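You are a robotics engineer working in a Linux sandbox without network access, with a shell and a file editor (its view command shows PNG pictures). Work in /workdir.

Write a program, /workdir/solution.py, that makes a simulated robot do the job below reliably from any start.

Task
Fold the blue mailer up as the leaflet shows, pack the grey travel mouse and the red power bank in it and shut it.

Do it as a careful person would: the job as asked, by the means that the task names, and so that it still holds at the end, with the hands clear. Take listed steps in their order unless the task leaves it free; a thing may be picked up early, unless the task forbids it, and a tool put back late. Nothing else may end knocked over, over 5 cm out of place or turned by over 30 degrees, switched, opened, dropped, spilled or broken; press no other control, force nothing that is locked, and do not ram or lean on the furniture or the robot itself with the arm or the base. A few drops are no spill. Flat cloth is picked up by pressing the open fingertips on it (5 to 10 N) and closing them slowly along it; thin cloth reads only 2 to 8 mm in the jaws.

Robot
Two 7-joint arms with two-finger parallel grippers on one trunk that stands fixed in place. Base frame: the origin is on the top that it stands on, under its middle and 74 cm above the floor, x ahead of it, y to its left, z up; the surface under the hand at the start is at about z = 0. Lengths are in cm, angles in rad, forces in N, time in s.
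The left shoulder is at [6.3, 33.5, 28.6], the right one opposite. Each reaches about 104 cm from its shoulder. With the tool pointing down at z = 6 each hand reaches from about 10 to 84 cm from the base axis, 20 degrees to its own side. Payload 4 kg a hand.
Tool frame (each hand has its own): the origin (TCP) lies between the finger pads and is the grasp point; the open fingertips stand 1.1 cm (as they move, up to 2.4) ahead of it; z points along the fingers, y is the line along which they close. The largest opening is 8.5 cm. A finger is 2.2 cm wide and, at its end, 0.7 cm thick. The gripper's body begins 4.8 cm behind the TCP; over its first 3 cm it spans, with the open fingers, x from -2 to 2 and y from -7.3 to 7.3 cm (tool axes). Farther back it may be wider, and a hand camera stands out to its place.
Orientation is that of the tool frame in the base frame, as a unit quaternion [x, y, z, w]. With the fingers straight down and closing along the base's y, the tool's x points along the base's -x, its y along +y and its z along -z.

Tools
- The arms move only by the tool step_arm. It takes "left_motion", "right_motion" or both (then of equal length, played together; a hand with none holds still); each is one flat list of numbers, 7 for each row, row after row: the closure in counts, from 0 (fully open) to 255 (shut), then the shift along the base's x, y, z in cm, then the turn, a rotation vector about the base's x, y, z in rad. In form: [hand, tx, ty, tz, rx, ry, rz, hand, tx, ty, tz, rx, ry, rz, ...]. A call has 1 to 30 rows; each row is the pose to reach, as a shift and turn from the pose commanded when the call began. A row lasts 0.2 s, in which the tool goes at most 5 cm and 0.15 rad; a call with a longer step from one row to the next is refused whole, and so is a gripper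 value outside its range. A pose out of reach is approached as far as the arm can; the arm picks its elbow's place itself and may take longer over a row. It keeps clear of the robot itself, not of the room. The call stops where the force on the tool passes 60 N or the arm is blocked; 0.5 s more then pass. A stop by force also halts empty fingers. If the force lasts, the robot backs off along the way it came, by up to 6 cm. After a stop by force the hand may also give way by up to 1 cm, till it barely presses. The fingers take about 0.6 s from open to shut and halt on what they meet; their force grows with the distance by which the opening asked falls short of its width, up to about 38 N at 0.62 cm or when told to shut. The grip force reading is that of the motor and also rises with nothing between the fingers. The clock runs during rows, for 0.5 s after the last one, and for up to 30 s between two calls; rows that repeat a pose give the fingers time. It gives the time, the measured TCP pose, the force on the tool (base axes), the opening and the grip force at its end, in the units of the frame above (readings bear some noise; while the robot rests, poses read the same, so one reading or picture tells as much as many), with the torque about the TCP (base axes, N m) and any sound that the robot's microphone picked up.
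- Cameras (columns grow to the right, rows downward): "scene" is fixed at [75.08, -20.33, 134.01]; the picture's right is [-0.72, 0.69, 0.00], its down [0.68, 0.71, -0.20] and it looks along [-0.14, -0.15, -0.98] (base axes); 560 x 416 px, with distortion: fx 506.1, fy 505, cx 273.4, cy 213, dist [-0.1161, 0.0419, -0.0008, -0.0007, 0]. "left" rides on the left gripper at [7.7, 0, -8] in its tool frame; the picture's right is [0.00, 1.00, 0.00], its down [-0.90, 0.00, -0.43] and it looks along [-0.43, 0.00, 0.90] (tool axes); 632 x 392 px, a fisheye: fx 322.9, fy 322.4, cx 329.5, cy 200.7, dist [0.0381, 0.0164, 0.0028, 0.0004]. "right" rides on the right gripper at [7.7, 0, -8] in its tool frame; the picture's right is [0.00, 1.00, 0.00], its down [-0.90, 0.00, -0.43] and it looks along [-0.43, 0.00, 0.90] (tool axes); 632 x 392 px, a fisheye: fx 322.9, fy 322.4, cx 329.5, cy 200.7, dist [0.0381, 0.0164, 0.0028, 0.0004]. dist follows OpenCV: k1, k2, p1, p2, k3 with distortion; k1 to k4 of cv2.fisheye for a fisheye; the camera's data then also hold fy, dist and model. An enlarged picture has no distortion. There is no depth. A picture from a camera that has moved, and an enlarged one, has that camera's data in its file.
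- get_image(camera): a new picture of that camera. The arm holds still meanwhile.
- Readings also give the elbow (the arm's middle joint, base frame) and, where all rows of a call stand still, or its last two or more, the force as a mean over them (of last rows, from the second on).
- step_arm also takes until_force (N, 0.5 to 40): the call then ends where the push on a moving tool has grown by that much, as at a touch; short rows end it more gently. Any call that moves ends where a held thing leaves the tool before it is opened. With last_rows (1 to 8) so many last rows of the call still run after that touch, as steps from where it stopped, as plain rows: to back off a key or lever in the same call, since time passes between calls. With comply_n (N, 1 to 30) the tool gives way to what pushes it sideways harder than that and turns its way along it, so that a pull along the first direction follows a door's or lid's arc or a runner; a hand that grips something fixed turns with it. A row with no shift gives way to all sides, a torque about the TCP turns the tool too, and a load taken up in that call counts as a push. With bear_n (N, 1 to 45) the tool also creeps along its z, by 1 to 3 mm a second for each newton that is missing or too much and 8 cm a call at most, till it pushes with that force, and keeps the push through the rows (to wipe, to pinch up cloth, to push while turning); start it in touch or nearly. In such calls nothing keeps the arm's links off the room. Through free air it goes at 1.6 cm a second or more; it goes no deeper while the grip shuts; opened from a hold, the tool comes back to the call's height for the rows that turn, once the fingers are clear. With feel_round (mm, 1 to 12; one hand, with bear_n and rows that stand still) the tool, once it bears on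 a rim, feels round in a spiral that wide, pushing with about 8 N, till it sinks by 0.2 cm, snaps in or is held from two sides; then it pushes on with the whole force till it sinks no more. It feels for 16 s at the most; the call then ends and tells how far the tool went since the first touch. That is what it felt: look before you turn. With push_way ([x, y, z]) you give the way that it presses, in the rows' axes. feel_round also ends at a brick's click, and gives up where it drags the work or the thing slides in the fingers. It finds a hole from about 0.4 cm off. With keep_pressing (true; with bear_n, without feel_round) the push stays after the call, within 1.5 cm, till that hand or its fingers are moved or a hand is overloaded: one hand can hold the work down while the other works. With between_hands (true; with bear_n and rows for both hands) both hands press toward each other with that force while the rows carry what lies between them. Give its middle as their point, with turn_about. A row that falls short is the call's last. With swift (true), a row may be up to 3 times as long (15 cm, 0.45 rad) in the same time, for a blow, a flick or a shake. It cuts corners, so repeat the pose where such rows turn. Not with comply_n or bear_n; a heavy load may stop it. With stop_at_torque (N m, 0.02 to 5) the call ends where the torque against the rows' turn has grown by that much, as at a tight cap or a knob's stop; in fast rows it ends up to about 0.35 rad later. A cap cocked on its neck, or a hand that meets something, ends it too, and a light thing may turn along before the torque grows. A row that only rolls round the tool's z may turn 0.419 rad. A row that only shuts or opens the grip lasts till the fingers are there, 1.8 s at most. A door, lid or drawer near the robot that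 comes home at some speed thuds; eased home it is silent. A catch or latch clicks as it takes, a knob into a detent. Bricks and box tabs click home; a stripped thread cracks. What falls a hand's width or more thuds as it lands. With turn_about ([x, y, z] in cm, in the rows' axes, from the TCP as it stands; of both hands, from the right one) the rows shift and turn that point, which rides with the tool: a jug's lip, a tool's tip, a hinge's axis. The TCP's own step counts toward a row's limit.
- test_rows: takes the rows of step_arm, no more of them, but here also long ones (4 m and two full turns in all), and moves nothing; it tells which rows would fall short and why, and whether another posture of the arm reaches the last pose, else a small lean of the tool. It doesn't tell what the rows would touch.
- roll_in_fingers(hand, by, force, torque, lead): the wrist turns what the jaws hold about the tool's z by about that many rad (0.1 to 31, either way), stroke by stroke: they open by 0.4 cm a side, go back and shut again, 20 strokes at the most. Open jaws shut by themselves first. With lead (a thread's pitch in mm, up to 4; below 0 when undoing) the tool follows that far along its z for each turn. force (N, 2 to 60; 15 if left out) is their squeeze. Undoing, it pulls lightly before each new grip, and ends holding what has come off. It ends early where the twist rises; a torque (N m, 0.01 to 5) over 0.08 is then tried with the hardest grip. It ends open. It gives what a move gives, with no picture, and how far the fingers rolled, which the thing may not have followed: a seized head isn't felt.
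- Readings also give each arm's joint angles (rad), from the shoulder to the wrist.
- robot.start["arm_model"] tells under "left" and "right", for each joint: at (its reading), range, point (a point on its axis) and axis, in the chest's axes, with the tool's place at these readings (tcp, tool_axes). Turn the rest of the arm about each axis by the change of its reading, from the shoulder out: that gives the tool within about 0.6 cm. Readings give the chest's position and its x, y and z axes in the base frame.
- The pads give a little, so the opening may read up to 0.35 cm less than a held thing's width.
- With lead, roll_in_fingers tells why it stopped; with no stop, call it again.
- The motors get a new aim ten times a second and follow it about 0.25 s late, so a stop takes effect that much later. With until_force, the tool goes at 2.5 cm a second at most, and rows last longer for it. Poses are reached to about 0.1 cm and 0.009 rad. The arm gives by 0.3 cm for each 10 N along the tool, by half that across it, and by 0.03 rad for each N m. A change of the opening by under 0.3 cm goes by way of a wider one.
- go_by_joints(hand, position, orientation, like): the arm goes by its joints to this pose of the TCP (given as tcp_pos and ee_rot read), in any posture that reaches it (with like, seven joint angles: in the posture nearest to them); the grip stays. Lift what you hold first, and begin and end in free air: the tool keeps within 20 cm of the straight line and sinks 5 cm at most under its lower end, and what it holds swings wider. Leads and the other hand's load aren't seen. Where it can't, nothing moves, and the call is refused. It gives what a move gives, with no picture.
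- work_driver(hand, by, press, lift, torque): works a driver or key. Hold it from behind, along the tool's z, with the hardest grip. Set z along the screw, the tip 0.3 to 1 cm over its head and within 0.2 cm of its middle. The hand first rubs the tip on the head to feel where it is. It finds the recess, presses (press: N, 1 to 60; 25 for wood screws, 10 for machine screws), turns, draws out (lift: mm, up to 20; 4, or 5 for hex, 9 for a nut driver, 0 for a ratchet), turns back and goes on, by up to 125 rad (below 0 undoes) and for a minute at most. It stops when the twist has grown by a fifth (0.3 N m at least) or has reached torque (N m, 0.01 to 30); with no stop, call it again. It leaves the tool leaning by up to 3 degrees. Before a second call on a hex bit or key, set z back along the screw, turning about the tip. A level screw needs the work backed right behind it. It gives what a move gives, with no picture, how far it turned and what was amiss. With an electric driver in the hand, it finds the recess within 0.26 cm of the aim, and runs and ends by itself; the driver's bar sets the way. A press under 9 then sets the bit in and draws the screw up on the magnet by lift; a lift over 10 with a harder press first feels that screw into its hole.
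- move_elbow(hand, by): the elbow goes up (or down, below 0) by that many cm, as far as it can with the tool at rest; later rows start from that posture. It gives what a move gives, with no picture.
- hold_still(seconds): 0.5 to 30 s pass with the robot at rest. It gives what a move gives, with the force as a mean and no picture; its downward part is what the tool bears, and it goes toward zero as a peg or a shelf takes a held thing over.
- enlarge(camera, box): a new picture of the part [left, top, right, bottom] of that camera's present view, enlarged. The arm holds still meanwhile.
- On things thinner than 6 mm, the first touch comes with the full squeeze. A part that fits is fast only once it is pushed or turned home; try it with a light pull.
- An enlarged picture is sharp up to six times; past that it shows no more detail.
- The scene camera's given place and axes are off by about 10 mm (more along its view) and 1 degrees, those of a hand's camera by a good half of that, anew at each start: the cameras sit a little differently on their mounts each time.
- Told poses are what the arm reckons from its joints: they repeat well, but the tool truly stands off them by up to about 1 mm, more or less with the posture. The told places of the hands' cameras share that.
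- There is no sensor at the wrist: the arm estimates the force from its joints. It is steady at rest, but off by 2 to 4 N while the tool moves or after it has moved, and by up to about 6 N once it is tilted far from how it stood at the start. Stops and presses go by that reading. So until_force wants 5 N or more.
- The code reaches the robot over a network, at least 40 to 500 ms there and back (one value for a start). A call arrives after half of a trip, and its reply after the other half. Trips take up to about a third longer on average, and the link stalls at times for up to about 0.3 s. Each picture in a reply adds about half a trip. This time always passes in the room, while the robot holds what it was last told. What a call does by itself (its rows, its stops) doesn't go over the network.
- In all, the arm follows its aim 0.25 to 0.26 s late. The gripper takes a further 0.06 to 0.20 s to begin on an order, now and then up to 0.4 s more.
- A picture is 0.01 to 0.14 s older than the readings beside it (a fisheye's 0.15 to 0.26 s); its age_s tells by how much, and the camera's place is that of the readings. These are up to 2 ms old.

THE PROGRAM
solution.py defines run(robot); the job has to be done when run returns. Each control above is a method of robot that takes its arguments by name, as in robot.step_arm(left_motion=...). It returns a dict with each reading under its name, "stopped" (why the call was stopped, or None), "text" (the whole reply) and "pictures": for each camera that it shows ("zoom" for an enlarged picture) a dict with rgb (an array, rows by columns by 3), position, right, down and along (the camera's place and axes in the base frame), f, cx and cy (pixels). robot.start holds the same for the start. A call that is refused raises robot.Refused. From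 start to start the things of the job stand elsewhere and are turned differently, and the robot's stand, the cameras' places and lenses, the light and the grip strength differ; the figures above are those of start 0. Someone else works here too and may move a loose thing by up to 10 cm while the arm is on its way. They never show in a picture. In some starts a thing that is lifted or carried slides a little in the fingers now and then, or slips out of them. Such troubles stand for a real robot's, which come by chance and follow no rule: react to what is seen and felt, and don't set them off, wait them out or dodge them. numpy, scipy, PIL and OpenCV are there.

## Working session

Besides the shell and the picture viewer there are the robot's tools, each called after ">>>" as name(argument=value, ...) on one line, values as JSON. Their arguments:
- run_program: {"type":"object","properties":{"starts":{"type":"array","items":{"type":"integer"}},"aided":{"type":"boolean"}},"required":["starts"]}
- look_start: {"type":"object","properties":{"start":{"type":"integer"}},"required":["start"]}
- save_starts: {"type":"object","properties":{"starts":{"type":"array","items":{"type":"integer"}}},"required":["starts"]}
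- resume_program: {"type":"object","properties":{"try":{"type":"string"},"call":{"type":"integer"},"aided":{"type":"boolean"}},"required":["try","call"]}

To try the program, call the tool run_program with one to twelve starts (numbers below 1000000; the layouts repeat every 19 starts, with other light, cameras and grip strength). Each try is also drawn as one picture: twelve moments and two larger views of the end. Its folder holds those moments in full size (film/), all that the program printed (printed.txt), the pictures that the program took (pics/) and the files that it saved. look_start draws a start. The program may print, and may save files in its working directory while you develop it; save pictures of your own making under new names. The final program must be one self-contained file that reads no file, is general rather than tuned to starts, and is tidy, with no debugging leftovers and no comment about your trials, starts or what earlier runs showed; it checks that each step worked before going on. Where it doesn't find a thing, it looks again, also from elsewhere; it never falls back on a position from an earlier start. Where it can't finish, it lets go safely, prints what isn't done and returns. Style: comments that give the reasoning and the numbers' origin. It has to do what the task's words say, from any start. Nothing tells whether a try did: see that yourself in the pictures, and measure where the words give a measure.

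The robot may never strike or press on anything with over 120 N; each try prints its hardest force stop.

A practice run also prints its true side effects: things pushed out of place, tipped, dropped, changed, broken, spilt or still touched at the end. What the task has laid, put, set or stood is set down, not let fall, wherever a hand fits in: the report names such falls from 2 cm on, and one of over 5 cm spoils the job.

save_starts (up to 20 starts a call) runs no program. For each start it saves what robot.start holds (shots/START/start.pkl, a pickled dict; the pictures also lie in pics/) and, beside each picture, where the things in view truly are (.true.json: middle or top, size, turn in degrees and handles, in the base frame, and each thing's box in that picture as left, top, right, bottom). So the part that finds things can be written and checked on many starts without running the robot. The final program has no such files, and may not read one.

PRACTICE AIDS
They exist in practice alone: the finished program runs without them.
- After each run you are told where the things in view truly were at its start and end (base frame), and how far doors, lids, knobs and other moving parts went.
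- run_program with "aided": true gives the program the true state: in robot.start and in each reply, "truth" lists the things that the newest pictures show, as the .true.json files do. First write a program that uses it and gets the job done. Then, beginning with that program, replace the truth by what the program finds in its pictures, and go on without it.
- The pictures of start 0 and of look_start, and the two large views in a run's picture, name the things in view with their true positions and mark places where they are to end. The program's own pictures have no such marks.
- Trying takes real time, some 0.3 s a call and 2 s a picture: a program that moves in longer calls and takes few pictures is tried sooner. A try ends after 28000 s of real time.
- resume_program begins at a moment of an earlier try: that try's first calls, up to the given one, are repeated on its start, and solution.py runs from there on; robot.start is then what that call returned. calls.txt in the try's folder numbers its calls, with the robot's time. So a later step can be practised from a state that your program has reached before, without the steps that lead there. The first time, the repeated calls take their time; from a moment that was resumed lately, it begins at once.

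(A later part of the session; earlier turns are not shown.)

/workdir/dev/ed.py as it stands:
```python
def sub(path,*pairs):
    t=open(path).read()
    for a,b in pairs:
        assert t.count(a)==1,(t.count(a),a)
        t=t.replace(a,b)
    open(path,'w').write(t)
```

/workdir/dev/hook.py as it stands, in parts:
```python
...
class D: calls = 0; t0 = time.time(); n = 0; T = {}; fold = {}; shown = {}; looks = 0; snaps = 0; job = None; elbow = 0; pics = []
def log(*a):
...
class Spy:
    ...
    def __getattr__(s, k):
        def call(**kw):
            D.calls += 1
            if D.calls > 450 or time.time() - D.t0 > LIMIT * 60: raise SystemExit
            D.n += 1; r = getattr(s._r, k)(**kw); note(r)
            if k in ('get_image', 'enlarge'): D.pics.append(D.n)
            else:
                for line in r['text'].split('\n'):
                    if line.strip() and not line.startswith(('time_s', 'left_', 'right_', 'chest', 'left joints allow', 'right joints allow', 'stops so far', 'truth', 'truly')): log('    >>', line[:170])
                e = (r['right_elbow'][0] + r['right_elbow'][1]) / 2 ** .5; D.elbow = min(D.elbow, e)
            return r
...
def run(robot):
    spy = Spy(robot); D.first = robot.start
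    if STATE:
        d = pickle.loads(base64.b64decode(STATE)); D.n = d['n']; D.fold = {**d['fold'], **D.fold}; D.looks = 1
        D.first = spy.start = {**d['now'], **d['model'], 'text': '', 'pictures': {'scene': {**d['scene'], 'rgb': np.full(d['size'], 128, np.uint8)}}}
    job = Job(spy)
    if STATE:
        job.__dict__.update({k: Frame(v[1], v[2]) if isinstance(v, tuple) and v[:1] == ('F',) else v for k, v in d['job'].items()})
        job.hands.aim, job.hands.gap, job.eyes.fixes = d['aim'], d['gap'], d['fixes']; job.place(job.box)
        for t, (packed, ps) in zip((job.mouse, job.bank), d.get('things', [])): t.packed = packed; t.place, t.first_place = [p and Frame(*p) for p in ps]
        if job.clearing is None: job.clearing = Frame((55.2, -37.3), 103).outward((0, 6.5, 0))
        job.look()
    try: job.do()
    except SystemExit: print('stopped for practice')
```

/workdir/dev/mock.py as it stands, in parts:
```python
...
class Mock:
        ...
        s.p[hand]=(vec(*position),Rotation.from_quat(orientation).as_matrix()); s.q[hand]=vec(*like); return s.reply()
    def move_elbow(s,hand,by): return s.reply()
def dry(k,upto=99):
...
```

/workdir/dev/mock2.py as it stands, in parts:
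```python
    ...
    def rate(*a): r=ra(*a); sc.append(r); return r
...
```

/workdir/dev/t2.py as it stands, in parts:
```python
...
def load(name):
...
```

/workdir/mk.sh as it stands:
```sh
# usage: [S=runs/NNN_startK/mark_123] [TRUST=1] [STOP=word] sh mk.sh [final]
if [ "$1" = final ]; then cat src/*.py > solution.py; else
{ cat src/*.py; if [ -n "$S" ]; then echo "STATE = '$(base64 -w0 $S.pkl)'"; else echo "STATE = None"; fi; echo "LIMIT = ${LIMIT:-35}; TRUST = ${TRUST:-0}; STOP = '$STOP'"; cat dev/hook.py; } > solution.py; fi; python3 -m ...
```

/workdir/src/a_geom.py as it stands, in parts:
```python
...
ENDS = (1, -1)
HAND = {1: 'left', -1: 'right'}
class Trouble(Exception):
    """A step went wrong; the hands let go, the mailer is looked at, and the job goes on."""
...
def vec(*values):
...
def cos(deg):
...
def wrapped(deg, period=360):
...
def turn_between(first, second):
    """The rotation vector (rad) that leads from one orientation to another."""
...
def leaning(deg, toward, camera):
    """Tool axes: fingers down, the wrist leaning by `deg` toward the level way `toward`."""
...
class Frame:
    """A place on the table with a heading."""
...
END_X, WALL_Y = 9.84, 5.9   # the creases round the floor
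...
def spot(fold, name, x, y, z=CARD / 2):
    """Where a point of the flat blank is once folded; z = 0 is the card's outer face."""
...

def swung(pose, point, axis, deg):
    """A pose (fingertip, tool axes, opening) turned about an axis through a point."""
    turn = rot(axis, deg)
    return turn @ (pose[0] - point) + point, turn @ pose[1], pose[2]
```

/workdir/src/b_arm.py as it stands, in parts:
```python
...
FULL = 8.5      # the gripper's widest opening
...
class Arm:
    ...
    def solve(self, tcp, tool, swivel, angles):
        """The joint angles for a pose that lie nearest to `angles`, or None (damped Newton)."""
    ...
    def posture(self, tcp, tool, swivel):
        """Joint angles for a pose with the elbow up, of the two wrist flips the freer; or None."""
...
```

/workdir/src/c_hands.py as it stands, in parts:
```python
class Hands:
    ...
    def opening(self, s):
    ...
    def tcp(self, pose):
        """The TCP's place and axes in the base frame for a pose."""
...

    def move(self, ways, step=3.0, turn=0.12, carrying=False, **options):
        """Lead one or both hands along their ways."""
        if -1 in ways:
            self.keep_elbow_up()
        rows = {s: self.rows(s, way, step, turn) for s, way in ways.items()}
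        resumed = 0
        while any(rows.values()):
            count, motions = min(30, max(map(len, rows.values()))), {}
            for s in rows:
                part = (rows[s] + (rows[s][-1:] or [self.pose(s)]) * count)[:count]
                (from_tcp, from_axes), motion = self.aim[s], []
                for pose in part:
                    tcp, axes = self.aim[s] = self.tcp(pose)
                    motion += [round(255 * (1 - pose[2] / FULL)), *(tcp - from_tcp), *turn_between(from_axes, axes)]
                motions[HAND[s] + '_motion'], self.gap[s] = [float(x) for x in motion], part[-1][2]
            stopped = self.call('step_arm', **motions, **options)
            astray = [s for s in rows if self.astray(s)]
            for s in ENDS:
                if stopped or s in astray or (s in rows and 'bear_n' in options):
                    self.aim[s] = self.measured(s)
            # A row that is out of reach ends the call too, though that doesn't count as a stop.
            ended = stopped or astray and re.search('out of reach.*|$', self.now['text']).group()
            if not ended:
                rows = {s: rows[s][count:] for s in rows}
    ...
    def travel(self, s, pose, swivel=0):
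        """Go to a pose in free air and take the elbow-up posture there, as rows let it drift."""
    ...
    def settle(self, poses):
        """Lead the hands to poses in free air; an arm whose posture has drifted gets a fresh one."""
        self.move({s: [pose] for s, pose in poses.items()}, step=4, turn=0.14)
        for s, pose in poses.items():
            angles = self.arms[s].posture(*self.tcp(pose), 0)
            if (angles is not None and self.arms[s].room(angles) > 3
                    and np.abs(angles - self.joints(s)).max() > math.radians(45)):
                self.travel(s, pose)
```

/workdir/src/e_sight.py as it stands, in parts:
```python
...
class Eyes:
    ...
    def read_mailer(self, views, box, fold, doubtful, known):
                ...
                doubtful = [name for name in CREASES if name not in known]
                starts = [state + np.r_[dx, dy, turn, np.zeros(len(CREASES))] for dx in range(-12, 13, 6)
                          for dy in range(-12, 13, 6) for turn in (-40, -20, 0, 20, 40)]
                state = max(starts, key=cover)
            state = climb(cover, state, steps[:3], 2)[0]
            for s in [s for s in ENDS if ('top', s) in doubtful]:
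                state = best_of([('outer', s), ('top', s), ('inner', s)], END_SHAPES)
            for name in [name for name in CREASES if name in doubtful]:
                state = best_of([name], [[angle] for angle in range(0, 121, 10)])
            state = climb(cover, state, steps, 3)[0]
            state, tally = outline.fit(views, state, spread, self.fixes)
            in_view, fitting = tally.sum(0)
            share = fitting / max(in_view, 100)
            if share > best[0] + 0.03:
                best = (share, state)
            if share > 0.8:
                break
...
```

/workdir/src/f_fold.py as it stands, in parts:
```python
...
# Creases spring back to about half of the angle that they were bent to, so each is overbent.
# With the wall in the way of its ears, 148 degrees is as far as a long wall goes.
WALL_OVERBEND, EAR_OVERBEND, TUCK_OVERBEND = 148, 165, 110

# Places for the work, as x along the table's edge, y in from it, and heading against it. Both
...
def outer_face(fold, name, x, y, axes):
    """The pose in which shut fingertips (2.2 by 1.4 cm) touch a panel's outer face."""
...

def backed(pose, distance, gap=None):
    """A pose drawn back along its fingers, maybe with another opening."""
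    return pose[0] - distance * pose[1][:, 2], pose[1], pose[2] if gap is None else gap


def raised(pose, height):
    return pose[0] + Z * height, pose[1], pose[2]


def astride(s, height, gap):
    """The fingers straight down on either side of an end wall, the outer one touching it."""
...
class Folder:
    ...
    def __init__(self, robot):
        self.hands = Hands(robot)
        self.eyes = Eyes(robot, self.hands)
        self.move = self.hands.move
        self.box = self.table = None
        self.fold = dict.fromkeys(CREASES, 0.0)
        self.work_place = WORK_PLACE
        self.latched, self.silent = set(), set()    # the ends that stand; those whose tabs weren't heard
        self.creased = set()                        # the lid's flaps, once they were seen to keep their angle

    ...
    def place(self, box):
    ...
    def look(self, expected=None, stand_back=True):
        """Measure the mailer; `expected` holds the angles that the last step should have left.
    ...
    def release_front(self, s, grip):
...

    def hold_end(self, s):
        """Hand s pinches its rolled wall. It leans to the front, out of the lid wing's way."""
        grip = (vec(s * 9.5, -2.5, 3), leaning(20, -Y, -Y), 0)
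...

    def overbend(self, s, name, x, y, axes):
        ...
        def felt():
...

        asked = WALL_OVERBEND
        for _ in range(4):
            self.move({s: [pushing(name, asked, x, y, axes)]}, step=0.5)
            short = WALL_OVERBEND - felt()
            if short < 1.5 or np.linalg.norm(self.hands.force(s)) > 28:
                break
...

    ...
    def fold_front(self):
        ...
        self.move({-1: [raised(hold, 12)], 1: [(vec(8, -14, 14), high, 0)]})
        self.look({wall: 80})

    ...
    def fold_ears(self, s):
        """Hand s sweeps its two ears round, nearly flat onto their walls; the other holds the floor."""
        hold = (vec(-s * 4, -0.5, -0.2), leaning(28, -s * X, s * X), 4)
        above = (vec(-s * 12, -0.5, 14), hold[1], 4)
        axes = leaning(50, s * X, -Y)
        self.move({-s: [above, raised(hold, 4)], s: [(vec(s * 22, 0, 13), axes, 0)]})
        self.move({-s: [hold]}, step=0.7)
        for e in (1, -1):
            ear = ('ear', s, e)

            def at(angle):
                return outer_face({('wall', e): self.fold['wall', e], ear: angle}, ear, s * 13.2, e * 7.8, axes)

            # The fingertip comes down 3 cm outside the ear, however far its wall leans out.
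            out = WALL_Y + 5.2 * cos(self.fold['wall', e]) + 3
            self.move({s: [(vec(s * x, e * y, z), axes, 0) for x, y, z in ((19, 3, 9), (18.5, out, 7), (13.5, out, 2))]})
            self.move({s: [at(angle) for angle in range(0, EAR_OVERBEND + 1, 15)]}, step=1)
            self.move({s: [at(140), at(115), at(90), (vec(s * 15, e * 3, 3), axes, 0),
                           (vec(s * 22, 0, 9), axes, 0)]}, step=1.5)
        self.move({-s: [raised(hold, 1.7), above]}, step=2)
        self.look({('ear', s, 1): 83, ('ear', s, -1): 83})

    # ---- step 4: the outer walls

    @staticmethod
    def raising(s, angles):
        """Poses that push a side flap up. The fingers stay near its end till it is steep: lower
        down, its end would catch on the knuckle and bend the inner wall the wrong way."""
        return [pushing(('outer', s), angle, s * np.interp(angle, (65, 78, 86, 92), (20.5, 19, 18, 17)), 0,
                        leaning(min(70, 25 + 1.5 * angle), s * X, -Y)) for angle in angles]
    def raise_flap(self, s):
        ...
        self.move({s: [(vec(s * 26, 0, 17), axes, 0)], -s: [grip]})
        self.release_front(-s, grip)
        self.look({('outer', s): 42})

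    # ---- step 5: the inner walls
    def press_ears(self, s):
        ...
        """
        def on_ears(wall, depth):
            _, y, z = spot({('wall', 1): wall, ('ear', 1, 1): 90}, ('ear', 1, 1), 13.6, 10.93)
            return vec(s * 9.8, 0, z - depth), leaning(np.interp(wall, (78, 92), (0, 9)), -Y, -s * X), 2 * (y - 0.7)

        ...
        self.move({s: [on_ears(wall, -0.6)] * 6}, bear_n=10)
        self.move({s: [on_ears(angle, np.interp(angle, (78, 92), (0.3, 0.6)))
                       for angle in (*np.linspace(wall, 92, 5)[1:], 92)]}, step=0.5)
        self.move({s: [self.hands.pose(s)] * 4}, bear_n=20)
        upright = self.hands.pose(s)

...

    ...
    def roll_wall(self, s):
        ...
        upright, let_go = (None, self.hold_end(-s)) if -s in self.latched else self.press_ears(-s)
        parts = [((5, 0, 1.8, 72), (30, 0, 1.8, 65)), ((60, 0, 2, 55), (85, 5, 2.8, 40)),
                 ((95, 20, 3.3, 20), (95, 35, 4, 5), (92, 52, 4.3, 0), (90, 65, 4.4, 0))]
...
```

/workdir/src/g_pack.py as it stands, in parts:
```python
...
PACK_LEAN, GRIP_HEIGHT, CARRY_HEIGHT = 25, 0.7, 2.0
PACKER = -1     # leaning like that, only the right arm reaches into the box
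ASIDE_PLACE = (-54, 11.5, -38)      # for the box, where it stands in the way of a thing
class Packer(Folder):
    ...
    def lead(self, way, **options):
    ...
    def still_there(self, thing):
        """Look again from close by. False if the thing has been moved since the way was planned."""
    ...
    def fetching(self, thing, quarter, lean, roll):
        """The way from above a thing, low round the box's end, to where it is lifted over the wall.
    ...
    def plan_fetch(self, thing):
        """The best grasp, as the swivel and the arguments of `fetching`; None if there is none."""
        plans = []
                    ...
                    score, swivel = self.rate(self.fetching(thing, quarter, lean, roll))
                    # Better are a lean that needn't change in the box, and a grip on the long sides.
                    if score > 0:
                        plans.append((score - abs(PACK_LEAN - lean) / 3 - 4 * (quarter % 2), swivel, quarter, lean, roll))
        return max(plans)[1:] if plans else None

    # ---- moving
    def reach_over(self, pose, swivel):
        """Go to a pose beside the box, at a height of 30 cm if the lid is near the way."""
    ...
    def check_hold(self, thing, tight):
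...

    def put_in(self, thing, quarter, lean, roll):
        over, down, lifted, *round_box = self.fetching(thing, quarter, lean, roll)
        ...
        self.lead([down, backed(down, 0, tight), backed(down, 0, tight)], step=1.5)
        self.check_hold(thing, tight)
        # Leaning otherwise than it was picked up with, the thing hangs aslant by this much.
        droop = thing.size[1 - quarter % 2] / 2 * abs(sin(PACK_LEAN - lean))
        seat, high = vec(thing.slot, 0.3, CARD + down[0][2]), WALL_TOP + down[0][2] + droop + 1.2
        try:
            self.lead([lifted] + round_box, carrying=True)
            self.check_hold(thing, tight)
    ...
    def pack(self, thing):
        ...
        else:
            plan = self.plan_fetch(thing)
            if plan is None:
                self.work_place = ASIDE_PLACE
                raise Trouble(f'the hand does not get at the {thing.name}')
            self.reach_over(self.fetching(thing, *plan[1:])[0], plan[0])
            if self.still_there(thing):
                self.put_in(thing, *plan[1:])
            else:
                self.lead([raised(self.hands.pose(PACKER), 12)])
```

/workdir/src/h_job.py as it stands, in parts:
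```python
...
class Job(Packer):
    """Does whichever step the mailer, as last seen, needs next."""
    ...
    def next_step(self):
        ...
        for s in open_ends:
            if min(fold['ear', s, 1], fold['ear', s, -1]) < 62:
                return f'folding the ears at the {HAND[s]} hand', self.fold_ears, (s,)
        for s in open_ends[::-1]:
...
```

```bash
cd /workdir/dev; cat mock2.py | head -40; cat > t10.py <<'E'
from lib import *
import pickle
d=pickle.load(open('/workdir/runs/059_start21/mark_234.pkl','rb'))
class R: 
    start={**d['now'],**d['model'],'text':'','pictures':{'scene':{**d['scene'],'rgb':np.full(d['size'],128,np.uint8)}}}
j=Job(R); j.__dict__.update({k: Frame(v[1], v[2]) if isinstance(v, tuple) and v[:1] == ('F',) else v for k, v in d['job'].items()}); j.place(j.box)
for t,(packed,ps) in zip((j.mouse,j.bank),d['things']): t.place,t.first_place=[p and Frame(*p) for p in ps]
j.bank.place=Frame((30.3,-32.7),72)
plan=j.plan_fetch(j.bank); print(plan)
arm=j.hands.arms[-1]; print(np.degrees(arm.limits).round().tolist())
way=j.fetching(j.bank,*plan[1:])
poses = way[:1] + [(a[0] + (b[0] - a[0]) * t, Rotation.from_rotvec(turn_between(a[1], b[1]) * t).as_matrix() @ a[1], b[2]) for a, b in zip(way, way[1:]) for t in (1 / 3, 2 / 3, 1)]
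for sw in (25,5):
    q=arm.posture(*j.hands.tcp(way[0]),plan[0])
    for p in poses:
        q=arm.solve(*j.hands.tcp(p),sw,q); print(sw,p[0].round(),np.degrees(q).round())
for quarter in range(4):
  for lean in (25,12,0,-12,40,-25):
    h=wrapped(j.bank.place.yaw-j.box.yaw+90*quarter)
    for roll in (0,int(np.sign(h))) if abs(h)>100 else (0,):
        r=j.rate(j.fetching(j.bank,quarter,lean,roll))
        if r[0]>-5: print(quarter,lean,roll,round(h),r)
E
python3 t10.py; grep -n "^ *24[4-9]\|^ *250" ../runs/059_start21/calls.txt | cut -c1-200
```

```text
import sys; sys.argv+=['x']*4
from mock import *
for k in range(19):
    st=pickle.load(open('/workdir/shots/%d/start.pkl'%k,'rb')); T=things(k); m=Mock(st); j=Job(m)
    j.table=Frame(vec(1,1,0)*32.2/2**.5,135); j.clearing=Frame(T['blue mailer']['centre'],T['blue mailer']['yaw']).outward((0,6.5,0)); j.place(j.on_table(*WORK_PLACE))
    for n in CREASES: j.fold[n]=90
    j.fold.update(lid=0,tuck=50)
    for t in (j.mouse,j.bank): t.place=t.first_place=Frame(T[t.name]['centre'],T[t.name]['yaw']+90*(t is j.bank))
    for s in ENDS: j.hands.travel(s,j.vantage(s))
    j.look=lambda *a:j.hands.settle({s:j.vantage(s) for s in ENDS}); j.locate=lambda t:0; j.still_there=lambda *a:True; j.check_hold=lambda *a:0
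    out=[]; pi=j.put_in; ra=j.rate; sc=[]
    def rate(*a): r=ra(*a); sc.append(r); return r
    def put(thing,q,lean,roll):
        out.append('q%d lean%d n%d'%(q,lean,sum(x[0]>0 for x in sc))); pi(thing,q,lean,roll)
    j.put_in=put; j.rate=rate; t0=time.time()
    for t in (j.mouse,j.mouse,j.bank):
        m.worst={}; sc.clear()
        try: j.pack(t)
        except Trouble as e: out.append(str(e))
        out.append(' '.join('[%s %.0f %s]'%(h[0],w[0],w[3]) for h,w in m.worst.items() if w[0]<8)+'|')
    print(k,*out,'%.0fs'%(time.time()-t0),flush=True)
(25, 2, -12, 1)
[[-175.0, 175.0], [-126.0, 126.0], [-175.0, 175.0], [2.0, 145.0], [-175.0, 175.0], [-117.0, 117.0], [-175.0, 175.0]]
25 [-6. 16. 10.] [  40.   27.   58.  130.  -30.   52. -159.]
25 [-6. 16.  7.] [  35.   31.   52.  132.  -34.   47. -154.]
25 [-6. 16.  4.] [  31.   35.   47.  133.  -40.   42. -149.]
25 [-6. 16.  1.] [  27.   40.   42.  134.  -48.   38. -143.]
25 [-6. 16.  2.] [  28.   38.   44.  133.  -44.   40. -146.]
25 [-6. 16.  2.] [  29.   37.   45.  133.  -43.   41. -147.]
25 [-6. 16.  3.] [  30.   36.   46.  133.  -41.   42. -149.]
25 [-11.  15.   3.] [  26.   37.   45.  129.  -33.   40. -131.]
25 [-16.  14.   3.] [  22.   38.   44.  126.  -28.   37. -110.]
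25 [-21.  13.   3.] [ 17.  38.  43. 125. -26.  32. -86.]
25 [-21.  10.   3.] [ 20.  38.  43. 124. -28.  29. -64.]
25 [-22.   6.   3.] [ 20.  39.  43. 123. -34.  26. -38.]
25 [-22.   3.   3.] [ 19.  39.  42. 121. -43.  25.  -6.]
25 [-22.   0.   3.] [ 17.  40.  42. 120. -53.  26.  26.]
25 [-21.  -3.   3.] [ 14.  41.  41. 116. -58.  31.  54.]
25 [-21.  -6.   3.] [ 10.  43.  39. 110. -58.  37.  76.]
5 [-6. 16. 10.] [   9.   19.   16.  129.  -11.   45. -183.]
5 [-6. 16.  7.] [   7.   24.   13.  131.  -13.   39. -181.]
5 [-6. 16.  4.] [   5.   29.   12.  132.  -15.   32. -179.]
5 [-6. 16.  1.] [   4.   34.   11.  133.  -20.   26. -175.]
5 [-6. 16.  2.] [   5.   32.   11.  133.  -17.   29. -177.]
5 [-6. 16.  2.] [   5.   31.   11.  132.  -17.   30. -177.]
5 [-6. 16.  3.] [   5.   30.   12.  132.  -16.   32. -178.]
5 [-11.  15.   3.] [   2.   31.   11.  128.   -5.   34. -162.]
5 [-16.  14.   3.] [  -1.   32.   11.  125.    4.   33. -144.]
5 [-21.  13.   3.] [  -6.   32.   11.  124.   11.   30. -124.]
5 [-21.  10.   3.] [  -3.   33.   11.  123.   14.   26. -107.]
5 [-22.   6.   3.] [ -2.  33.  10. 122.  15.  22. -86.]
5 [-22.   3.   3.] [ -3.  34.  10. 120.  10.  19. -58.]
5 [-22.   0.   3.] [ -5.  34.  10. 119.  -3.  16. -21.]
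5 [-21.  -3.   3.] [ -7.  36.  10. 115. -19.  18.  18.]
5 [-21.  -6.   3.] [ -9.  38.   9. 109. -27.  25.  49.]
0 0 0 -27 (-3.2047324670469313, 0)
1 0 0 63 (-3.422497511926826, 0)
2 0 0 153 (-3.201542479247648, 0)
2 0 1 153 (-4.361553129876079, 25)
2 -12 0 153 (-3.373884133916138, 0)
2 -12 1 153 (np.float64(46.95001403547761), 25)
3 0 0 -117 (-3.4160444178060003, 0)
3 -12 0 -117 (np.float64(43.43633386569841), 0)
3 40 0 -117 (-0.7169544098816867, 0)
3 -25 0 -117 (-3.2438024057073487, 25)
244:244 553.6 s step_arm
245:245 560.3 s step_arm
246:246 561.2 s step_arm
247:247 562.1 s step_arm
248:248 562.9 s step_arm
249:249 563.8 s step_arm
250:250 564.7 s step_arm
```

```bash
cd /workdir; grep -l "test_rows" runs/*/calls.txt | head; for f in $(grep -l "test_rows" runs/*/calls.txt | head -3); do head -c 1500 $(dirname $f)/printed.txt; done
```

```text
runs/003_start0/calls.txt
time_s: 4.1
left_tcp_pos: [54.32, -0.4, 33.03]
left_ee_rot: [0.0, 1.0, 0.0, 0.0]
left_contact_force: [0.7, -0.2, -2.3]
left_wrist_torque: [-0.02, 0.09, -0.07]
left_finger_gap: 8.52
left_grasp_force: 0.1
left_joint angles: [0.55, 0.721, -0.148, 0.74, 0.098, 1.688, 2.492]
left_elbow: [29.89, 19.0, 60.31]
right_tcp_pos: [39.97, -34.99, 24.98]
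right_ee_rot: [0.002, 1.0, 0.004, 0.004]
right_contact_force: [-1.2, 0.9, 1.2]
right_wrist_torque: [0.01, -0.26, 0.05]
right_finger_gap: 8.52
right_grasp_force: 0.1
right_joint angles: [1.058, 0.581, 1.71, 1.936, -0.602, 1.342, -2.313]
right_elbow: [18.7, -12.99, 63.4]
right joints allow a turn about the tool's z of: [1.222, -6.109]
chest position: [-0.0, 0.0, 28.58]
chest axes: [[1.0, 0.0, 0.0], [0.0, 1.0, 0.0], [0.0, 0.0, 1.0]]
dict_keys(['stopped', 'text', 'time_s', 'left_tcp_pos', 'left_ee_rot', 'left_contact_force', 'left_wrist_torque', 'left_finger_gap', 'left_grasp_force', 'left_joint angles', 'left_elbow', 'right_tcp_pos', 'right_ee_rot', 'right_contact_force', 'right_wrist_torque', 'right_finger_gap', 'right_grasp_force', 'right_joint angles', 'right_elbow', "right joints allow a turn about the tool's z of", 'chest position', 'chest axes', 'truth', 'pictures']) []
['blue mailer', 'grey travel mouse', 'blue mailer inside', 'red power bank', 'blue mailer right lid wing', 'blue mailer lid', 'blue mailer right back ear', 'blue mailer tuck flap', 'blue mailer back wall', 'blue mailer right outer wall', 'blue mailer left lid wing', 'blue
```

```bash
cd /workdir; cat runs/003_start0/calls.txt | head -30; grep -n -i -B1 -A3 "would\|fall short\|all rows\|reach" runs/003_start0/printed.txt | cut -c1-300 | head -40
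```

```text
1 2.7 s go_by_joints
2 2.8 s enlarge
3 2.9 s enlarge
4 3.0 s enlarge
5 3.1 s enlarge
6 4.1 s step_arm
7 4.1 s enlarge
8 4.2 s test_rows
9 17.6 s go_by_joints
10 30.4 s go_by_joints
11 32.0 s step_arm
12 32.1 s enlarge
13 34.1 s step_arm
14 34.2 s enlarge
15 36.2 s step_arm
16 36.3 s enlarge
17 49.4 s go_by_joints
18 49.4 s enlarge
22-['blue mailer', 'grey travel mouse', 'blue mailer inside', 'red power bank', 'blue mailer right lid wing', 'blue mailer lid', 'blue mailer right back ear', 'blue mailer tuck flap', 'blue mailer back wall', 'blue mailer right outer wall', 'blue mailer left lid wing', 'blue mailer right wall top', 
23:left hand would fall short: row 1 (row 1: joint 4 at its end (1 is at the shoulder); short by 24.3 cm and 0.0 rad; no clear posture reaches the last pose from here)
24-time_s: 17.6
25-left_tcp_pos: [54.32, -0.4, 33.05]
26-left_ee_rot: [0.0, 1.0, 0.0, 0.0]
```

```bash
cd /workdir/dev; cat > e1.py <<'E'
from ed import sub
F='../src/f_fold.py'
sub(F,
('''def backed(pose, distance, gap=None):
    """A pose drawn back along its fingers, maybe with another opening."""
    return pose[0] - distance * pose[1][:, 2], pose[1], pose[2] if gap is None else gap


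def raised(pose, height):
    return pose[0] + Z * height, pose[1], pose[2]


''',''),
('''# With the wall in the way of its ears, 148 degrees is as far as a long wall goes.
WALL_OVERBEND, EAR_OVERBEND, TUCK_OVERBEND = 148, 165, 110
''','''# Past 135 degrees a long wall's ears meet the side flaps and splay. From 147 on they no longer
# bear the front wall, which has no lid to stiffen it, and it would snap down.
WALL_OVERBEND, EAR_OVERBEND, TUCK_OVERBEND = {-1: 145, 1: 148}, 165, 110
'''),
('''        self.creased = set()  ''','''        self.lifted, self.pinned = set(), set()     # side flaps that were raised; those that an ear holds down
        self.creased = set()  '''),
('''        asked = WALL_OVERBEND
''','''        asked = wanted = WALL_OVERBEND[name[1]]
'''),
('short = WALL_OVERBEND - felt()','short = wanted - felt()'),
('self.look({wall: 80})',"self.look({wall: 80, ('ear', 1, -1): -12, ('ear', -1, -1): -12})"),
('''        hold = (vec(-s * 4, -0.5, -0.2), leaning(28, -s * X, s * X), 4)
        above = (vec(-s * 12, -0.5, 14), hold[1], 4)
        axes = leaning(50, s * X, -Y)
        self.move({-s: [above, raised(hold, 4)], s: [(vec(s * 22, 0, 13), axes, 0)]})
        self.move({-s: [hold]}, step=0.7)
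        for e in (1, -1):
            ear = ('ear', s, e)

            def at(angle):
                return outer_face({('wall', e): self.fold['wall', e], ear: angle}, ear, s * 13.2, e * 7.8, axes)

            # The fingertip comes down 3 cm outside the ear, however far its wall leans out.
            out = WALL_Y + 5.2 * cos(self.fold['wall', e]) + 3
            self.move({s: [(vec(s * x, e * y, z), axes, 0) for x, y, z in ((19, 3, 9), (18.5, out, 7), (13.5, out, 2))]})
            self.move({s: [at(angle) for angle in range(0, EAR_OVERBEND + 1, 15)]}, step=1)
            self.move({s: [at(140), at(115), at(90), (vec(s * 15, e * 3, 3), axes, 0),
                           (vec(s * 22, 0, 9), axes, 0)]}, step=1.5)
        self.move({-s: [raised(hold, 1.7), above]}, step=2)
''','''        axes = leaning(50, s * X, -Y)
        let_go = self.hold_end(-s) if -s in self.latched else self.hold_floor(-s)
        self.move({s: [(vec(s * 22, 0, 13), axes, 0)]})
        for e in (1, -1):
            # Until an end wall holds them, the long walls rest at under 80 degrees.
            ear, wall = ('ear', s, e), min(self.fold['wall', e], 90 if self.latched else 80)

            def at(angle):
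                return outer_face({('wall', e): wall, ear: angle}, ear, s * 13.2, e * 7.8, axes)

            if self.fold['outer', s] > 15:
                # From the side, the knuckle would meet the raised flap's edge; from above, it bends it down.
                first, way = 45, [raised(at(45), 9), at(45)]
            else:
                # The fingertip comes down outside the ear, however its wall leans; a front ear may splay by 2.5 cm.
                first, out = -15 if e < 0 else 0, WALL_Y + 5.2 * cos(wall) + (5.5 if e < 0 else 3)
                way = [(vec(s * x, e * y, z), axes, 0) for x, y, z in ((19, 3, 9), (18.5, out, 7), (13.5, out, 2))]
            self.move({s: way})
            self.move({s: [at(angle) for angle in range(first, EAR_OVERBEND + 1, 15)]}, step=1)
            self.move({s: [at(140), at(115), at(90), (vec(s * 15, e * 3, 3), axes, 0),
                           (vec(s * 22, 0, 9), axes, 0)]}, step=1.5)
        self.move({-s: let_go}, step=2)
        self.lifted.discard(s)
        self.pinned.discard(s)
'''),
('''"""Hand s sweeps its two ears round, nearly flat onto their walls; the other holds the floor."""''','''"""Hand s sweeps its two ears round, nearly flat onto their walls; the other holds the mailer."""'''),
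('''    def hold_end(self, s):
''','''    def hold_floor(self, s):
        """Hand s presses the floor down from its end; gives the way off."""
        hold = (vec(s * 4, -0.5, -0.2), leaning(28, s * X, -s * X), 4)
        above = (vec(s * 12, -0.5, 14), hold[1], 4)
        self.move({s: [above, raised(hold, 4)]})
        self.move({s: [hold]}, step=0.7)
        return [raised(hold, 1.7), above]

    def hold_end(self, s):
'''),
('''        self.release_front(-s, grip)
        self.look({('outer', s): 42})''','''        self.release_front(-s, grip)
        self.lifted.add(s)
        self.look({('outer', s): 42})'''),
('''        def on_ears(wall, depth):
            _, y, z = spot({('wall', 1): wall, ('ear', 1, 1): 90}, ('ear', 1, 1), 13.6, 10.93)
            return vec(s * 9.8, 0, z - depth), leaning''','''        def on_ears(wall, depth, x=9.8):
            _, y, z = spot({('wall', 1): wall, ('ear', 1, 1): 90}, ('ear', 1, 1), 13.6, 10.93)
            return vec(s * x, 0, z - depth), leaning'''),
('''        self.move({s: [on_ears(angle, np.interp(angle, (78, 92), (0.3, 0.6)))
                       for angle in (*np.linspace(wall, 92, 5)[1:], 92)]}, step=0.5)
''','''        # On the way down the ears are drawn square, so that they land beside the side flap, not on it.
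        self.move({s: [on_ears(angle, np.interp(angle, (78, 92), (0.3, 0.6)), x) for angle, x
                       in zip((*np.linspace(wall, 92, 5)[1:], 92), (9.5, 9.2, 9.1, 9.1, 9.1))]}, step=0.5)
'''),
('''        parts = [((5, 0, 1.8, 72)''','''        if self.fold['outer', s] < 15:
            self.pinned.add(s)
            self.move({-s: let_go})
            raise Trouble('an ear holds the side flap down')
        parts = [((5, 0, 1.8, 72)'''),
)
sub('../src/a_geom.py',('''def swung(pose''','''def backed(pose, distance, gap=None):
    """A pose (fingertip, tool axes, opening) drawn back along its fingers, maybe with another opening."""
    return pose[0] - distance * pose[1][:, 2], pose[1], pose[2] if gap is None else gap


def raised(pose, height):
    return pose[0] + Z * height, pose[1], pose[2]


def swung(pose'''),('"""A pose (fingertip, tool axes, opening) turned about','"""A pose turned about'))
sub('../src/h_job.py',("""            if min(fold['ear', s, 1], fold['ear', s, -1]) < 62:
""","""            # An ear that isn't square lies on the side flap, which then doesn't stay up.
            if (min(fold['ear', s, 1], fold['ear', s, -1]) < 62 or s in self.pinned
                    or (s in self.lifted and fold['outer', s] < 18)):
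"""))
sub('../src/e_sight.py',("range(0, 121, 10)","range(-30 if name[0] == 'ear' else 0, 121, 10)"))
sub('../src/c_hands.py',
('''        self.move({s: [pose] for s, pose in poses.items()}, step=4, turn=0.14)
''','''        try:
            self.move({s: [pose] for s, pose in poses.items()}, step=4, turn=0.14)
        except Trouble as trouble:
            if 'out of reach' not in str(trouble):
                raise
            # Rows don't unwind a wrist that is at its joints' ends.
            for s, pose in poses.items():
                self.travel(s, raised(pose, 6))
            self.move({s: [pose] for s, pose in poses.items()})
'''),
('''    def move(self, ways''','''    def motion(self, s, poses):
        """Poses as the rows of step_arm, which count from the pose last commanded."""
        (from_tcp, from_axes), motion = self.aim[s], []
        for pose in poses:
            tcp, axes = self.tcp(pose)
            motion += [round(255 * (1 - pose[2] / FULL)), *(tcp - from_tcp), *turn_between(from_axes, axes)]
        return {HAND[s] + '_motion': [float(x) for x in motion]}

    def reaches(self, s, way):
        """Whether the arm, which picks its own elbow on the way, gets through from its present posture."""
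        rows = self.rows(s, way, 7, 0.35)
        rows = rows[::-math.ceil(len(rows) / 30)][::-1]
        try:
            return 'would fall short' not in self.robot.test_rows(**self.motion(s, rows))['text']
        except self.robot.Refused:
            return False

    def move(self, ways'''),
('''                (from_tcp, from_axes), motion = self.aim[s], []
                for pose in part:
                    tcp, axes = self.aim[s] = self.tcp(pose)
                    motion += [round(255 * (1 - pose[2] / FULL)), *(tcp - from_tcp), *turn_between(from_axes, axes)]
                motions[HAND[s] + '_motion'], self.gap[s] = [float(x) for x in motion], part[-1][2]
''','''                motions.update(self.motion(s, part))
                self.aim[s], self.gap[s] = self.tcp(part[-1]), part[-1][2]
'''))
G='../src/g_pack.py'
sub(G,
('''"""The best grasp, as the swivel and the arguments of `fetching`; None if there is none."""''','''"""The four best grasps, each as the swivel and the arguments of `fetching`."""'''),
('''                    # Better are a lean that needn't change in the box, and a grip on the long sides.
                    if score > 0:
                        plans.append((score - abs(PACK_LEAN - lean) / 3 - 4 * (quarter % 2), swivel, quarter, lean, roll))
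        return max(plans)[1:] if plans else None
''','''                    # Better are a lean that needn't change in the box, a grip on the long sides and a short turn.
                    cost = abs(PACK_LEAN - lean) / 3 + 4 * (quarter % 2) + 6 * abs(roll)
                    if score > 0:
                        plans.append((cost - score, swivel, quarter, lean, roll))
        return [plan[1:] for plan in sorted(plans)[:4]]
'''),
('''    def put_in(self, thing''','''    def set_aside(self, tight, low, high):
        """A thing that is still in the fingers when its way ends early is set down beside the box."""
        if self.hands.opening(PACKER) - tight > 0.25:
            (x, y, z), axes, _ = self.hands.pose(PACKER, measured=True)
            stops = [(x, y, low)] if z < low + CARRY_HEIGHT + 1 and max(abs(x) / 12, abs(y) / 8) > 1 else [
                (x, y, high), (x, -5.5, high), (-21, -5.5, high), (-21, -5.5, low)]
            self.lead([(vec(*stop), axes, tight) for stop in stops], step=1.5)

    def put_in(self, thing'''),
('''            self.check_hold(thing, tight)
        finally:
''','''            self.check_hold(thing, tight)
        except Trouble:
            self.set_aside(tight, down[0][2], high)
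            raise
        finally:
'''),
('''            plan = self.plan_fetch(thing)
            if plan is None:
                self.work_place = ASIDE_PLACE
                raise Trouble(f'the hand does not get at the {thing.name}')
            self.reach_over(self.fetching(thing, *plan[1:])[0], plan[0])
            if self.still_there(thing):
                self.put_in(thing, *plan[1:])
''','''            for swivel, *grasp in self.plan_fetch(thing):
                over, *way = self.fetching(thing, *grasp)
                self.reach_over(over, swivel)
                if self.hands.reaches(PACKER, way + [(vec(thing.slot, -5.5, 10), leaning(PACK_LEAN, -Y, -Y), 0)]):
                    break
            else:
                self.work_place = ASIDE_PLACE
                raise Trouble(f'the hand does not get at the {thing.name}')
            if self.still_there(thing):
                self.put_in(thing, *grasp)
'''))
sub('hook.py',("            if k in ('get_image', 'enlarge'): D.pics.append(D.n)\n","            if k in ('get_image', 'enlarge'): D.pics.append(D.n)\n            elif k == 'test_rows': log('    >> TEST', r['text'][:200].replace('\\n', ' | '))\n"),
("        if job.clearing is None","        job.lifted = getattr(job, 'lifted', set())\n        if job.clearing is None"))
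sub('mock.py',("    def move_elbow","    def test_rows(s,**k): return {'text':''}\n    def move_elbow"))
E
python3 e1.py && cd .. && LIMIT=45 sh mk.sh && cd dev && (timeout 200 python3 mock.py 12 0 8 | tail -30; timeout 250 python3 t6.py 059_start23 059_start26 059_start25 059_start20)
```

```text
0 folding the back wall l 4 [56, 47, 16, 141, -160, 60, 168] s-11 fold_back:23 r 8 [-45, 79, -18, 69, -7, 109, 67] s-20 fold_back:15
0 folding the ears at the left hand l 8 [9, 45, -22, 137, -129, 38, 102] s16 fold_ears:19
0 creasing the tuck flap l 10 [-6, 46, -16, 135, -101, 71, 2] s12 crease_tuck:8
8 folding the back wall l 4 [55, 47, 16, 141, -160, 60, 169] s-10 fold_back:23 r 8 [-45, 79, -18, 69, -7, 109, 67] s-20 fold_back:15
8 folding the ears at the left hand l 8 [9, 45, -22, 137, -129, 38, 102] s16 fold_ears:19
8 creasing the tuck flap l 10 [-6, 46, -16, 135, -101, 71, 2] s12 crease_tuck:8
start20 123 (outer, 1) 11/32 0.90
start20 140 (ear, -1, 1) 76/90 (ear, -1, -1) 76/90 0.89
start20 156 (top, 1) 52/80 (inner, 1) 66/99 0.84
start23 32 (ear, 1, -1) -0/-30 (ear, -1, -1) 0/-30 0.92
start23 53 (ear, 1, -1) -1/-24 (ear, -1, -1) -0/-24 0.84
start23 62 (ear, 1, -1) -0/-24 (ear, -1, -1) 0/-24 0.88
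start23 75 (ear, 1, -1) 0/-23 0.91
start23 88 (ear, -1, -1) 83/-29 0.89
start23 101 (ear, -1, -1) 83/-28 0.88
start23 114 (ear, -1, -1) 83/-30 0.88
start23 123 NONE 0.49
start23 134 (ear, -1, -1) 76/-69 (top, -1) 22/43 (inner, -1) 25/6 0.86
start23 143 (ear, -1, -1) 76/-36 (top, -1) 22/43 (inner, -1) 24/6 0.88
start23 152 (ear, -1, -1) 76/-36 (top, -1) 27/43 (inner, -1) 25/6 0.81
start23 161 (wall, -1) 95/75 (ear, -1, -1) 76/-36 (top, -1) 30/8 (inner, -1) 39/62 0.85
start23 170 (wing, 1) 110/0 (ear, -1, -1) 76/-36 (top, -1) 63/8 (inner, -1) 41/62 0.50
start23 187 (wall, -1) 78/92 (wall, 1) 72/87 (ear, -1, -1) 76/-48 (top, -1) 80/26 0.78
start25 32 (ear, 1, -1) -0/-14 (ear, -1, -1) 0/-14 0.92
start25 54 (ear, 1, -1) 10/-11 0.74
start25 63 (wall, -1) 95/74 (ear, 1, -1) 3/-11 (ear, -1, -1) 0/-13 0.86
start25 77 (ear, -1, -1) 83/69 0.70
start25 91 (ear, -1, -1) 83/69 0.90
start25 104 (ear, -1, -1) 83/69 0.91
start25 117 (ear, -1, -1) 83/69 0.90
start25 126 (ear, -1, -1) 83/69 (outer, -1) 1/41 0.95
start25 144 (wall, 1) 74/92 (ear, 1, 1) 96/82 (ear, -1, -1) 83/64 0.86
start25 157 (wall, -1) 101/75 (ear, -1, -1) 83/63 (top, -1) 5/31 (inner, -1) 26/-1 0.91
start25 165 (ear, -1, -1) 83/63 (top, -1) 5/31 (inner, -1) 23/-1 0.72
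start26 34 (ear, 1, -1) -0/-32 (ear, -1, -1) -1/-33 0.93
start26 55 (wall, -1) 93/76 (ear, 1, -1) 0/-24 (ear, -1, -1) 0/-25 0.86
start26 64 (wall, -1) 99/76 (ear, 1, -1) 0/-24 (ear, -1, -1) 0/-26 0.85
start26 77 (wall, -1) 98/81 (ear, 1, -1) 0/-24 (ear, -1, -1) 83/-34 0.85
start26 90 (wall, -1) 98/80 (ear, 1, -1) 83/-33 (ear, -1, -1) 83/-33 0.82
start26 98 (wall, -1) 98/76 (ear, 1, -1) 83/-24 (ear, -1, -1) 83/-25 0.84
start26 119 (ear, 1, -1) 83/-24 (ear, -1, -1) 83/-25 0.89
start26 132 (ear, 1, -1) 83/-24 (ear, -1, -1) 83/-24 0.88
start26 141 NONE 0.46
start26 155 (ear, 1, -1) 83/-17 (ear, -1, 1) 97/162 (ear, -1, -1) 82/-20 (top, -1) 40/151 (inner, -1) 26/5 0.84
```

```bash
cd /workdir/dev; cat > e2.py <<'E'
from ed import sub
sub('../src/f_fold.py',
("        self.lifted, self.pinned = set(), set()     # side flaps that were raised; those that an ear holds down\n",
 "        self.ears_due, self.lifted = set(ENDS), set()   # the ends whose ears want folding; whose flap was raised\n"),
("        self.lifted.discard(s)\n        self.pinned.discard(s)\n","        self.ears_due.discard(s)\n        self.lifted.discard(s)\n"),
("self.pinned.add(s)","self.ears_due.add(s)"))
sub('../src/h_job.py',("(min(fold['ear', s, 1], fold['ear', s, -1]) < 62 or s in self.pinned","(s in self.ears_due or min(fold['ear', s, 1], fold['ear', s, -1]) < 62"))
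sub('hook.py',("        job.lifted = getattr(job, 'lifted', set())\n",""))
E
python3 e2.py && cd .. && LIMIT=45 sh mk.sh && cd dev && timeout 300 python3 mock2.py | head -8
```

```text
0 | q0 lean25 n18 | q1 lean25 n5 | 3s
1 | q2 lean25 n17 | q2 lean25 n4 | 3s
2 | q0 lean25 n17 | q0 lean-12 n2 [r -27 <lambda>:0]| 3s
3 | q2 lean25 n17 | q3 lean25 n4 | 3s
4 | q2 lean25 n15 | q3 lean0 n3 [r 6 lead:1]| 3s
5 | q0 lean25 n11 | q2 lean25 n5 | 3s
6 | q0 lean25 n11 | q2 lean25 n6 | 3s
7 | q0 lean25 n18 | q3 lean25 n4 | 3s
Traceback (most recent call last):
  File "/workdir/dev/mock2.py", line 21, in <module>
    print(k,*out,'%.0fs'%(time.time()-t0),flush=True)
    ~~~~~^^^^^^^^^^^^^^^^^^^^^^^^^^^^^^^^^^^^^^^^^^^^
BrokenPipeError: [Errno 32] Broken pipe
Exception ignored on flushing sys.stdout:
BrokenPipeError: [Errno 32] Broken pipe
```

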